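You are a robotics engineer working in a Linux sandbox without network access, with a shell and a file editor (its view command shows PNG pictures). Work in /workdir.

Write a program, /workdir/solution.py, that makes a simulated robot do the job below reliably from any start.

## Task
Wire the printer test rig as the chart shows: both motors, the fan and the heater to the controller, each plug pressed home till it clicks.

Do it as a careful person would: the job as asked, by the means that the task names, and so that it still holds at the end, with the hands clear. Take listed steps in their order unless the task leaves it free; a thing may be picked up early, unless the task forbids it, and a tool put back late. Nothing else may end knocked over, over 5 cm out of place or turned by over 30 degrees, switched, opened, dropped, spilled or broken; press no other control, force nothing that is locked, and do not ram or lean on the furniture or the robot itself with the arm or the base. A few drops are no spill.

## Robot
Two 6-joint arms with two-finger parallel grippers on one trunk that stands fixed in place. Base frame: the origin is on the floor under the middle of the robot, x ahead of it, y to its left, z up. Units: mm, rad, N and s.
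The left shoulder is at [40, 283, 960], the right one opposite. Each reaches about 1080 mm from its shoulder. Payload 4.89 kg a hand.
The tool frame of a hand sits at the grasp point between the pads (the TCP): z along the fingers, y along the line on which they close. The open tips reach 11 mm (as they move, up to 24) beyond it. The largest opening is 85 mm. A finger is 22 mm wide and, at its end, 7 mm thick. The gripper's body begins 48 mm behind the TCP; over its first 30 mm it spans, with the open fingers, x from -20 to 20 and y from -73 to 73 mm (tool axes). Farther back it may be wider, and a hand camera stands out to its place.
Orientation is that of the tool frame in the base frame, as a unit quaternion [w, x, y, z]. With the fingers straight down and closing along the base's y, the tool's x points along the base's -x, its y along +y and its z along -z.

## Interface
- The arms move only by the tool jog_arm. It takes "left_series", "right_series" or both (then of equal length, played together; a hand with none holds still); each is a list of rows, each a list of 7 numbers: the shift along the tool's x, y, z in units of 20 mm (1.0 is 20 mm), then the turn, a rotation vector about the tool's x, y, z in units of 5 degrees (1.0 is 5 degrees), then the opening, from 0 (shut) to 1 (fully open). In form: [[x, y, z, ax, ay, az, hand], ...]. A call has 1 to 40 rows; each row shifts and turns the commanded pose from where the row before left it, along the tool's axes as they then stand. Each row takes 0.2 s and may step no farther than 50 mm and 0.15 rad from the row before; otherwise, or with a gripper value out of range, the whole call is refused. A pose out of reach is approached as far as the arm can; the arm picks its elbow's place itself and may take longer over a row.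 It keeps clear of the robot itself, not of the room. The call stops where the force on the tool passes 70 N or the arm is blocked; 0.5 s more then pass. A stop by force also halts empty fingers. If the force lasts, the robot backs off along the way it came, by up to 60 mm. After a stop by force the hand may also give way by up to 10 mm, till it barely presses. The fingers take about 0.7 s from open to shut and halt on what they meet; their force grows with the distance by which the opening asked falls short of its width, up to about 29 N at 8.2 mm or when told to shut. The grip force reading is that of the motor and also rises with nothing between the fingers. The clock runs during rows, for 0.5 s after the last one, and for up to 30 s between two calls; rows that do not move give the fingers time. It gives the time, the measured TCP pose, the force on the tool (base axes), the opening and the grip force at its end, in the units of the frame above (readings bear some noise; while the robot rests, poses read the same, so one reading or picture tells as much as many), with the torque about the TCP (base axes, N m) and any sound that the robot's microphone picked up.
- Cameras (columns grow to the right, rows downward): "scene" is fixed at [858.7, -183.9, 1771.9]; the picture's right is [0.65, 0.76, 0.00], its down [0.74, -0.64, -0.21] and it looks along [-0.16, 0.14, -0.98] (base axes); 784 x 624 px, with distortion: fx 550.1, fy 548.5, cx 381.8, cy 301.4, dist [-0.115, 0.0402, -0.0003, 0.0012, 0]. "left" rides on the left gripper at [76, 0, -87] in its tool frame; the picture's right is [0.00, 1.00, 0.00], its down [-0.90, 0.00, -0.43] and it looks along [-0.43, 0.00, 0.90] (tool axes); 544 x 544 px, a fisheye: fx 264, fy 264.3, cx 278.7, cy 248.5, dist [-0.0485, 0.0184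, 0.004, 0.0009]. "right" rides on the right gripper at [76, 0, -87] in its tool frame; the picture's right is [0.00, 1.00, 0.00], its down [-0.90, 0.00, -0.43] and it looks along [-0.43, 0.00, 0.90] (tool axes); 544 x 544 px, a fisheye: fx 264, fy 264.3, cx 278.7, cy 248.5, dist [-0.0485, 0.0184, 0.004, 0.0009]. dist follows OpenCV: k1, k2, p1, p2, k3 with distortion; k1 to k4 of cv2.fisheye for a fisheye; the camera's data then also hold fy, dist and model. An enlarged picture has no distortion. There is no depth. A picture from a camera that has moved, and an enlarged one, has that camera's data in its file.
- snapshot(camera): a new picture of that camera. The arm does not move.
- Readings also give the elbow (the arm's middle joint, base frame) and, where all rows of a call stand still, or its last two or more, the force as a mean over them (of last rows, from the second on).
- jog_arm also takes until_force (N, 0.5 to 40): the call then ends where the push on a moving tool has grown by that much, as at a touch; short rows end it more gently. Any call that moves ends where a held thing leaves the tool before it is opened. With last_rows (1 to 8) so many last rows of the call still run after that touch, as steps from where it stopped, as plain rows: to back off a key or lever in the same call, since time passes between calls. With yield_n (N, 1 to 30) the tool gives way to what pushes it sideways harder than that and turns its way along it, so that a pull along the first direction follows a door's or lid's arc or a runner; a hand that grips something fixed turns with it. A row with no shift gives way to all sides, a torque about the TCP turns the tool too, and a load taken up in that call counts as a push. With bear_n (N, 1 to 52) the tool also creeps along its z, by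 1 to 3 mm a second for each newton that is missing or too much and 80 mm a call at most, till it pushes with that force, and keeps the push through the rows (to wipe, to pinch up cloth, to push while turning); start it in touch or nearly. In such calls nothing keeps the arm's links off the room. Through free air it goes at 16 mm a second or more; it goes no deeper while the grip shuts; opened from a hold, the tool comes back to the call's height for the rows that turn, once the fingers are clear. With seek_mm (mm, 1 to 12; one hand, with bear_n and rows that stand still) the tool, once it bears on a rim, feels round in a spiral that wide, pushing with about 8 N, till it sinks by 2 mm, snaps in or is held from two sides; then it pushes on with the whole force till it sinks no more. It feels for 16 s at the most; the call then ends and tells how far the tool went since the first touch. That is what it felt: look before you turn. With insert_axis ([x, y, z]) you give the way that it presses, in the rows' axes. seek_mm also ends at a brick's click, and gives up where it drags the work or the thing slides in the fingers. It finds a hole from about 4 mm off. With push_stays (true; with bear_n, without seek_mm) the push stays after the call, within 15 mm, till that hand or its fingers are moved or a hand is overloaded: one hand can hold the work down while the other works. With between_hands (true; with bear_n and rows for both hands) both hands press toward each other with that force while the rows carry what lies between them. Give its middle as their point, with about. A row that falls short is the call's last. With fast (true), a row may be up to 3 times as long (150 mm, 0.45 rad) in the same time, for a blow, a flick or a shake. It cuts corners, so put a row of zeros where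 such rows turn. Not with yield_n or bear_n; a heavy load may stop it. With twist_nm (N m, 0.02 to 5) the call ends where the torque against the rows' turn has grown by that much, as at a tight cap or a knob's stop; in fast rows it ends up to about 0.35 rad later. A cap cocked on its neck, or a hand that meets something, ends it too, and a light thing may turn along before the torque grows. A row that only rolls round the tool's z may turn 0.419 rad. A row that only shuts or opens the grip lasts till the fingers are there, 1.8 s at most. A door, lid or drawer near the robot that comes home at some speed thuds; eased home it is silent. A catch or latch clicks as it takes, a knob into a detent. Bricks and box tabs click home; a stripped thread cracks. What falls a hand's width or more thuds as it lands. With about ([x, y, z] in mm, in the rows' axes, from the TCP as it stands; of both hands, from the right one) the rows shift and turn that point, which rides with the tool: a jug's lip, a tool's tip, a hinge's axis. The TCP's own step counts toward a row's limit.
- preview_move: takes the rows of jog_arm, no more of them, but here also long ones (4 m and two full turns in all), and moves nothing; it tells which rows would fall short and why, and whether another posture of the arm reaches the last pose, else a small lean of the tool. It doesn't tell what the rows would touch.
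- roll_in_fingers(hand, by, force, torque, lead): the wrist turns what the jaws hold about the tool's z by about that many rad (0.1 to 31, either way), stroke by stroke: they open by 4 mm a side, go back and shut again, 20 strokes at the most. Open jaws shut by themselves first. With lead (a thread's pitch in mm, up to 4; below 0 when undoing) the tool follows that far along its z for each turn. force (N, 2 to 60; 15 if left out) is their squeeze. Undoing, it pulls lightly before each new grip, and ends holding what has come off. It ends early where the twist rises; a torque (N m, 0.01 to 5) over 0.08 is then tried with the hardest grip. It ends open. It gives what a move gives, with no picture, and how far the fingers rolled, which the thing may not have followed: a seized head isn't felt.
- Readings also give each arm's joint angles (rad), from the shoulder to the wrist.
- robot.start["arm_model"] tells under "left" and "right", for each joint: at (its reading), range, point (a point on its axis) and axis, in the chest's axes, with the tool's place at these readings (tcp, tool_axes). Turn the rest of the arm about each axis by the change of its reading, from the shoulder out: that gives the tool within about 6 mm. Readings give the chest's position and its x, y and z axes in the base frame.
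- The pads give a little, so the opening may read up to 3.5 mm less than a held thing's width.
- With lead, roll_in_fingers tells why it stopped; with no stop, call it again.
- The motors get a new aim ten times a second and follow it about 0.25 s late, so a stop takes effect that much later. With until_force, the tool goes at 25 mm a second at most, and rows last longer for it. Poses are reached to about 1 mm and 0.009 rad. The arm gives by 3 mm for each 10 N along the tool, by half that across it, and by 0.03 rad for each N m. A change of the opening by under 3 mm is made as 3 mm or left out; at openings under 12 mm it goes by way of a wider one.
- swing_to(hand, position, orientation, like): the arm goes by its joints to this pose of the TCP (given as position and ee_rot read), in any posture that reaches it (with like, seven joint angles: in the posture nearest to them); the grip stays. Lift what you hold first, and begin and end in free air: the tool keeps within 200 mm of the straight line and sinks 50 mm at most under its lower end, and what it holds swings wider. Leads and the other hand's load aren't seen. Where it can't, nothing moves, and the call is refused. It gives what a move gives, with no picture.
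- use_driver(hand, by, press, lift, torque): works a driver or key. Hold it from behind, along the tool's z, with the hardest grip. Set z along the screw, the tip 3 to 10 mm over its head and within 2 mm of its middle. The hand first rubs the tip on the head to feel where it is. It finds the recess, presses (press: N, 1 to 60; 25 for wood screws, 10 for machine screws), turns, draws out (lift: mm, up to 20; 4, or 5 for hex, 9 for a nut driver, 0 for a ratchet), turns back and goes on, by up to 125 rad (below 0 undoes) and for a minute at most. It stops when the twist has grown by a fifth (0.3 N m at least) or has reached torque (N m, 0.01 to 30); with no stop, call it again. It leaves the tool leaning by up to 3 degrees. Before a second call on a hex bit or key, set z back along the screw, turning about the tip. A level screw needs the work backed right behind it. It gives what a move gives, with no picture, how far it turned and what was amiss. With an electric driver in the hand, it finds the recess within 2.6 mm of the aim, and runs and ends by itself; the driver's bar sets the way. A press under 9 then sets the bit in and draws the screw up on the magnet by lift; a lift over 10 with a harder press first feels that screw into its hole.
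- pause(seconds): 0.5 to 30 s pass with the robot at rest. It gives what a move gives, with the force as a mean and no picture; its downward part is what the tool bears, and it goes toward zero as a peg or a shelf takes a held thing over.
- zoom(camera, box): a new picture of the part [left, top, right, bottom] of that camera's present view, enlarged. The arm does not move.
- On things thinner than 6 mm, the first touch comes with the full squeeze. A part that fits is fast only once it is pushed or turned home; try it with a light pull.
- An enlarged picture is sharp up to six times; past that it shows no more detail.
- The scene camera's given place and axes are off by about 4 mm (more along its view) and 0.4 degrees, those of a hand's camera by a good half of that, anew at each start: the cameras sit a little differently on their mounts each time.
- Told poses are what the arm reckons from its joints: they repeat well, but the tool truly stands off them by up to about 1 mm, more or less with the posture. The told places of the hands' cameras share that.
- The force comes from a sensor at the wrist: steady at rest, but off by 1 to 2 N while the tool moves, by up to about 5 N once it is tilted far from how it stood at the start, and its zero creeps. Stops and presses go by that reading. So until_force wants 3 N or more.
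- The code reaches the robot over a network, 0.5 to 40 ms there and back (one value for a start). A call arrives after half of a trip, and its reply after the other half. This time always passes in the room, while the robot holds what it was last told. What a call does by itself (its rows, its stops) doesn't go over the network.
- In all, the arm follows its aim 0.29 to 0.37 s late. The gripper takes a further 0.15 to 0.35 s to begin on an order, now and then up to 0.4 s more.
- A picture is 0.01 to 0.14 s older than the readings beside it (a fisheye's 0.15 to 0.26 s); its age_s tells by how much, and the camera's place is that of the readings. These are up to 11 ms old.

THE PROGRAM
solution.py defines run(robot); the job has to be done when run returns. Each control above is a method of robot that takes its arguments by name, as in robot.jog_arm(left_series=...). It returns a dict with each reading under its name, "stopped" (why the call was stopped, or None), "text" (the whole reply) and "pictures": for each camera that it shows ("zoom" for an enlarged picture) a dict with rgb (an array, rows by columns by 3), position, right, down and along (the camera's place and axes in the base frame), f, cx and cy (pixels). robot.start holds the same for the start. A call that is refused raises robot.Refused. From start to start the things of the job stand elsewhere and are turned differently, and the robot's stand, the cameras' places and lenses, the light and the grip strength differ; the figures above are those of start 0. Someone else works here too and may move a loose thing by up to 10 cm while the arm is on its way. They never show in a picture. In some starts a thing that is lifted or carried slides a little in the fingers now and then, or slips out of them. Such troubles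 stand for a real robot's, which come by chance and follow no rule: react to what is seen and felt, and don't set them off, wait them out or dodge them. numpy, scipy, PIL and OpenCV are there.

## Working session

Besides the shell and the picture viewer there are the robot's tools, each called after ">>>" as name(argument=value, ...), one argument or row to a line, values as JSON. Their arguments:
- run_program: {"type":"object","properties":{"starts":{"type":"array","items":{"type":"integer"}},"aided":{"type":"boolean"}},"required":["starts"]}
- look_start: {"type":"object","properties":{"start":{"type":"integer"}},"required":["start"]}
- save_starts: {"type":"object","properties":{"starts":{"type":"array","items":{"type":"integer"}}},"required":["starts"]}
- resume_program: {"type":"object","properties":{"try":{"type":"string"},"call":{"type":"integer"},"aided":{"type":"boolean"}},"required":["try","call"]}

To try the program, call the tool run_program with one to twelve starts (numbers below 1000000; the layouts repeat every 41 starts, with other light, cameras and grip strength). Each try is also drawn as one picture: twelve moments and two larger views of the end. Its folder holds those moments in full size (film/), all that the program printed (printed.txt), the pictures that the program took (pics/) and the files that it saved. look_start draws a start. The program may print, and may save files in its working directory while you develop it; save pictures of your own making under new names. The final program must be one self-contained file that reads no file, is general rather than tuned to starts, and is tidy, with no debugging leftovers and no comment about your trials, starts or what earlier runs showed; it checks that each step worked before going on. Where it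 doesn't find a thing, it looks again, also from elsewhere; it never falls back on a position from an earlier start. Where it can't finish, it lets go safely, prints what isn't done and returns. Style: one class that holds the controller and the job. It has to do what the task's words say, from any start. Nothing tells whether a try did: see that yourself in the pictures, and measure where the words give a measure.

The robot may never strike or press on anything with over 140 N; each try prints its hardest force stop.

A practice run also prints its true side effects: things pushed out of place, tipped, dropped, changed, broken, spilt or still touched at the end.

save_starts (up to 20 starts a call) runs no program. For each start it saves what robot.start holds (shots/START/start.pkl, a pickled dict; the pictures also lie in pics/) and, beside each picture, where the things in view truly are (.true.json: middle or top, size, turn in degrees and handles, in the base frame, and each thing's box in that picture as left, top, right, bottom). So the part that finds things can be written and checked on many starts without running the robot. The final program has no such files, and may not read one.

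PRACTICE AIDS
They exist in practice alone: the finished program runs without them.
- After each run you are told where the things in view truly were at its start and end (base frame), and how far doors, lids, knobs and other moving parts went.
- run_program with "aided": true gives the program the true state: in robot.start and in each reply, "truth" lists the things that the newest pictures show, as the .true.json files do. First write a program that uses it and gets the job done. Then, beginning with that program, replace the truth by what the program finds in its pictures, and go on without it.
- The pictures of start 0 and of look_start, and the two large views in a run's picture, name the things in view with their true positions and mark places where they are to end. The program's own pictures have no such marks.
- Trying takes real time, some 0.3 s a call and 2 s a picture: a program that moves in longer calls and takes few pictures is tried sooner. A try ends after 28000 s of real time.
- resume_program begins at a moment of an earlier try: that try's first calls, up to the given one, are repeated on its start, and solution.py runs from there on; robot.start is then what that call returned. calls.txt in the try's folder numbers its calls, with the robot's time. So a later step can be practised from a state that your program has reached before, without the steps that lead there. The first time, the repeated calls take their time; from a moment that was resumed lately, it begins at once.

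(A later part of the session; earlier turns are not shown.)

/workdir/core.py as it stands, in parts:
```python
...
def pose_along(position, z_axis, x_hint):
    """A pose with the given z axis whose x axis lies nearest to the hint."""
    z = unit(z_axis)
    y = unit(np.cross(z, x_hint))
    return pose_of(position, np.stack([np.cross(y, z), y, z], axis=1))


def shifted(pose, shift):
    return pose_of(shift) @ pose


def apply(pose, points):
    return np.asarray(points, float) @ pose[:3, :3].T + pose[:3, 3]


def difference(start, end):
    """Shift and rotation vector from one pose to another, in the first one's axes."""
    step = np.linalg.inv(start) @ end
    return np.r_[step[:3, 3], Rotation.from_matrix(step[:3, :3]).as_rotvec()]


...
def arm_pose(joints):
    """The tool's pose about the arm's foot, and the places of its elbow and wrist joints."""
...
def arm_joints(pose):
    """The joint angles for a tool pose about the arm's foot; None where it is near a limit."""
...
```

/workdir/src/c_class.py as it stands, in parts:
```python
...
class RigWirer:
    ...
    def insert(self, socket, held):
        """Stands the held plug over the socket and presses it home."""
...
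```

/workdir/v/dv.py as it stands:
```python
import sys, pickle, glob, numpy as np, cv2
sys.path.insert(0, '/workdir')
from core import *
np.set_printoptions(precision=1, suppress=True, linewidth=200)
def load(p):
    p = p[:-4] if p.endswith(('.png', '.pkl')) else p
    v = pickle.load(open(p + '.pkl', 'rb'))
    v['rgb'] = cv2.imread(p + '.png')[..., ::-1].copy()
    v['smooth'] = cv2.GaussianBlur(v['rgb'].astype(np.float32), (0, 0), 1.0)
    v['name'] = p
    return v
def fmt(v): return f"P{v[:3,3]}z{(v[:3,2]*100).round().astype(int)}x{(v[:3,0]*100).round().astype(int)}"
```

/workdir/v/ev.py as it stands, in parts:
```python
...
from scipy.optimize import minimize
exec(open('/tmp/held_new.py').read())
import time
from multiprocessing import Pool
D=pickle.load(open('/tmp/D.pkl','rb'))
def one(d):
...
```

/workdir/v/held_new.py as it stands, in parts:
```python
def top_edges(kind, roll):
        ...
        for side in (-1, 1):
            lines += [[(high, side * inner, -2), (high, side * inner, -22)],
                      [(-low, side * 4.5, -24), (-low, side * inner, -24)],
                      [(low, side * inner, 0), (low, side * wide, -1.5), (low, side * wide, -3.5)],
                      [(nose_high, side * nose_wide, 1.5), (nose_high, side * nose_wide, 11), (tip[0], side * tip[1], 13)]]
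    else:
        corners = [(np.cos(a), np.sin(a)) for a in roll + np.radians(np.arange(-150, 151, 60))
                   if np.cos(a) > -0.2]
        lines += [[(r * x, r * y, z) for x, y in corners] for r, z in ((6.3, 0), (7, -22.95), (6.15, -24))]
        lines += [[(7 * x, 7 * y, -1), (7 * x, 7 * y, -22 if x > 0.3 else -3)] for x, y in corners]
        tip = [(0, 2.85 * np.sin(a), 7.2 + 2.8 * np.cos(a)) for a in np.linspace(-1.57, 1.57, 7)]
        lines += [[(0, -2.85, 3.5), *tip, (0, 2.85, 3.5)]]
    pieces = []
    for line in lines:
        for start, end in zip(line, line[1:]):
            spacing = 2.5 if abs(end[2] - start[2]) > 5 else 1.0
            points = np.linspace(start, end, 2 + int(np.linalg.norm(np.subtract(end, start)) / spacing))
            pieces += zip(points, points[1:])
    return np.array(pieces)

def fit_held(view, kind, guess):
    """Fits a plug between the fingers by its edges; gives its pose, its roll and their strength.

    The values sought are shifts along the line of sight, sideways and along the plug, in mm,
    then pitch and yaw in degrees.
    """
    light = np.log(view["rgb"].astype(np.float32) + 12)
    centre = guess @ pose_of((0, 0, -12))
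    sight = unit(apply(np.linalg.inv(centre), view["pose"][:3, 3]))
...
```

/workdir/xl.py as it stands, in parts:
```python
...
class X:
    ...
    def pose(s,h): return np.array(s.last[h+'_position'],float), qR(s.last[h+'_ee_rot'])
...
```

View /workdir/v/a.png

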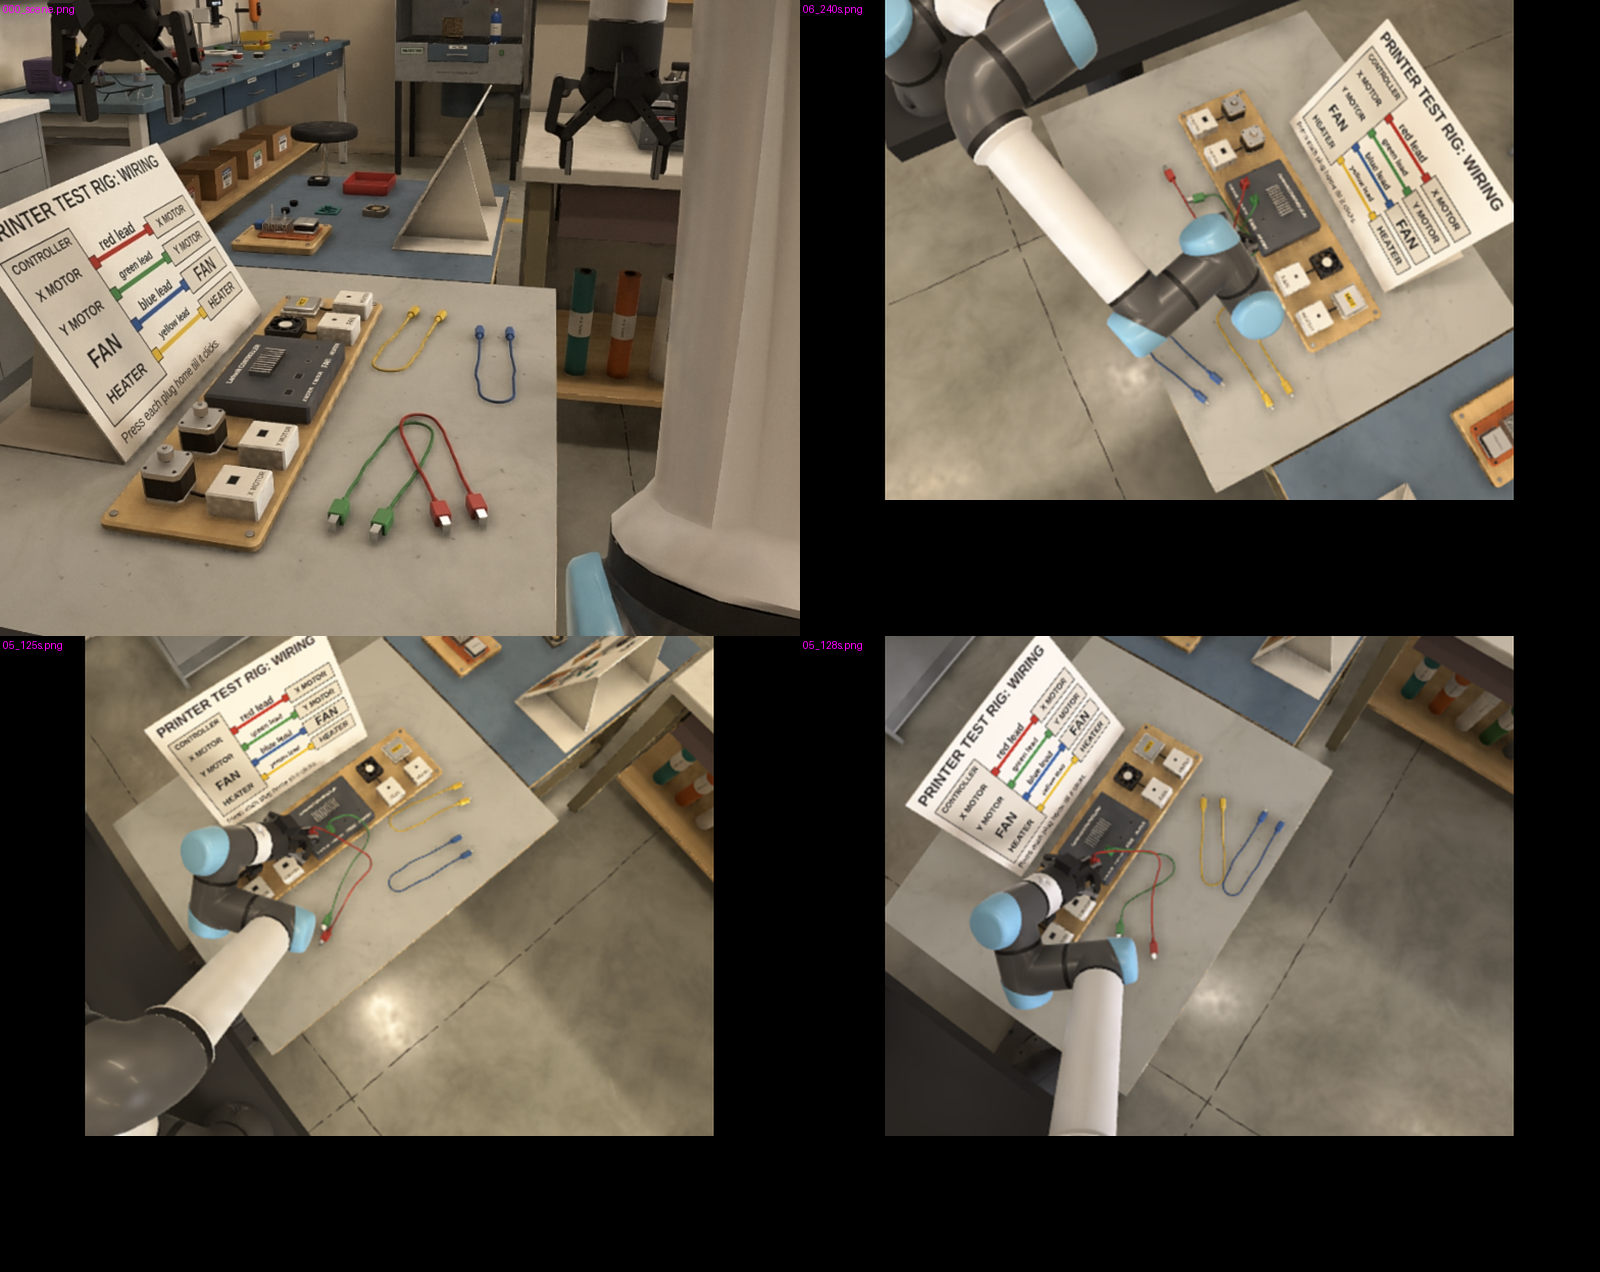

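```bash
cd /workdir && python3 - <<'E'
import pickle,numpy as np,sys
sys.path.insert(0,'v')
from dv import *
s=pickle.load(open('shots/0/start.pkl','rb'))
for h in ('left','right'):
    m=s['arm_model'][h]; print(h,{k:(np.array(v,float).round(2).tolist()) for k,v in m.items()})
foot=np.array([60,-420,960.])
p=pose_along((327.9,121.9,848.8),(49,-36,-79),(55,-58,61))
j=arm_joints(shifted(p,-foot)); print(j, np.array(arm_pose(j)[1])+foot)
E
grep -h "would meet" runs/012_start15/log.txt | cut -c1-400; grep -n "left" runs/012_start15/calls.txt | head -3 | cut -c1-300; sed -n 1,3p runs/012_start15/calls.txt | cut -c1-300; ls runs/012_start15/pics | head
```

```text
left {'at': [0.14, 0.24, 0.0, 1.48, 1.72, 1.57, 0.14], 'range': [[-2.97, 2.97], [-1.66, 1.95], [0.0, 0.0], [0.03, 2.86], [-1.15, 4.76], [-2.97, 2.97], [-3.05, 3.05]], 'point': [[60.0, 420.0, 0.0], [40.2, 283.4, 0.0], [40.2, 283.4, 0.0], [157.8, 398.7, 413.1], [541.6, 343.1, 355.5], [523.3, 217.4, 355.5], [622.3, 203.1, 255.5]], 'axis': [[0.0, 0.0, -1.0], [0.14, 0.99, 0.0], [0.0, 0.0, 0.0], [0.14, 0.99, 0.0], [-0.14, -0.99, 0.0], [0.99, -0.14, 0.0], [-0.0, -0.0, 1.0]], 'slides': [0.0, 0.0, 0.0, 0.0, 0.0, 0.0, 0.0], 'tcp': [622.4, 203.2, 113.5], 'tool_axes': [[-1.0, 0.0, -0.0], [0.0, 1.0, 0.0], [0.0, 0.0, -1.0]]}
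right {'at': [-0.09, 0.27, 0.0, 1.48, 1.75, 1.57, -0.09], 'range': [[-2.97, 2.97], [-1.66, 1.95], [0.0, 0.0], [0.03, 2.86], [-1.15, 4.76], [-2.97, 2.97], [-3.05, 3.05]], 'point': [[60.0, -420.0, 0.0], [71.9, -282.5, 0.0], [71.9, -282.5, 0.0], [174.5, -422.9, 409.3], [559.0, -456.1, 340.2], [569.9, -329.6, 340.2], [669.5, -338.2, 240.2]], 'axis': [[0.0, 0.0, 1.0], [0.09, 1.0, 0.0], [0.0, 0.0, 0.0], [0.09, 1.0, 0.0], [-0.09, -1.0, 0.0], [-1.0, 0.09, 0.0], [0.0, 0.0, -1.0]], 'slides': [0.0, 0.0, 0.0, 0.0, 0.0, 0.0, 0.0], 'tcp': [669.5, -338.1, 98.1], 'tool_axes': [[-1.0, 0.0, -0.0], [0.0, 1.0, 0.0], [0.0, 0.0, -1.0]]}
[ 1.1  0.6  1.7  2.1  2.2 -1.2] [[ 161.5 -205.  1312.2]
 [ 287.9   62.6 1055.1]
 [ 166.7  119.8 1055.1]
 [ 209.   209.3 1040.6]]
    215 t333.0 P[327.9 121.9 848.8]z[ 49 -36 -79]x[ 55 -58  61] F [ 0.   0.8 -0.2] w 29.7  right hand out of reach, approached as far as the arm can: row 17 (row 17: the arm would meet the other arm; s
1 4.8 s jog_arm
2 4.9 s snapshot
3 8.3 s jog_arm
000_left.json
000_left.png
000_right.json
000_right.png
000_scene.json
000_scene.png
002_scene.json
002_scene.png
005_zoom.json
005_zoom.png
```

```bash
cd /workdir && cat > /tmp/ev2.py <<'E'
import sys; sys.path.insert(0,'/workdir/v')
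from dv import *
from scipy.optimize import minimize
src=open('/tmp/held_new.py').read()
import re
from multiprocessing import Pool
D=pickle.load(open('/tmp/D.pkl','rb'))
S=[d for d in D if (d['truth']['centre'][2]>800 or d['truth']['tilt']>45) and d['kind']=='round'][::3]
def one(a):
    d,rep=a; s=src
    for x,y in rep: 
        assert x in s, x
        s=s.replace(x,y)
    g=dict(globals()); exec(s,g)
    v=load(d['path']); pose,roll,st=g['fit_held'](v,d['kind'],d['guess'])
    err=d['guess'][:3,:3].T@(apply(pose,(0,0,-12))-d['truth']['centre'])
    return [*err, np.degrees(np.arccos(-pose[2,2]))-d['truth']['tilt'], st, np.degrees(difference(d['guess'],pose)[4])]
cv2.setNumThreads(1)
for rep in ([], [("(7 * x, 7 * y, -1), (7 * x, 7 * y,","(6.9 * x, 6.9 * y, -1), (6.9 * x, 6.9 * y,"),("(7, -22.95)","(6.9, -22.95)")],
   [("(0, 2.85 * np.sin(a), 7.2 + 2.8","(0, 2.85 * np.sin(a), 7.0 + 2.8")],
   [("(6.3, 0)","(6.3, -0.25)")],
   [("(6.3, 0)","(6.3, -0.2)"),("(0, 2.85 * np.sin(a), 7.2 + 2.8","(0, 2.85 * np.sin(a), 7.0 + 2.8"),("(7 * x, 7 * y, -1), (7 * x, 7 * y,","(6.9 * x, 6.9 * y, -1), (6.9 * x, 6.9 * y,"),("(7, -22.95)","(6.9, -22.95)")]):
    with Pool(2) as p: E=np.array(p.map(one,[(d,rep) for d in S]))
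    print(len(S),'med',np.median(E,0).round(3).tolist(),'std',E.std(0).round(2).tolist(),flush=True)
E
python3 /tmp/ev2.py
```

```text
45 med [-1.089, 0.044, 0.264, 0.512, 0.618, 0.621] std [0.43, 0.42, 0.5, 0.46, 0.05, 0.87]
45 med [-0.867, 0.012, 0.209, 0.391, 0.614, 0.354] std [0.44, 0.37, 0.49, 0.39, 0.04, 0.89]
45 med [-1.121, 0.048, 0.31, 0.746, 0.615, 0.852] std [0.45, 0.42, 0.52, 0.54, 0.05, 0.98]
45 med [-0.503, 0.04, 0.114, 0.32, 0.614, 0.378] std [0.54, 0.42, 0.49, 0.51, 0.05, 0.88]
45 med [-0.498, 0.015, 0.192, 0.624, 0.615, 0.752] std [0.43, 0.37, 0.49, 0.47, 0.04, 0.86]
```

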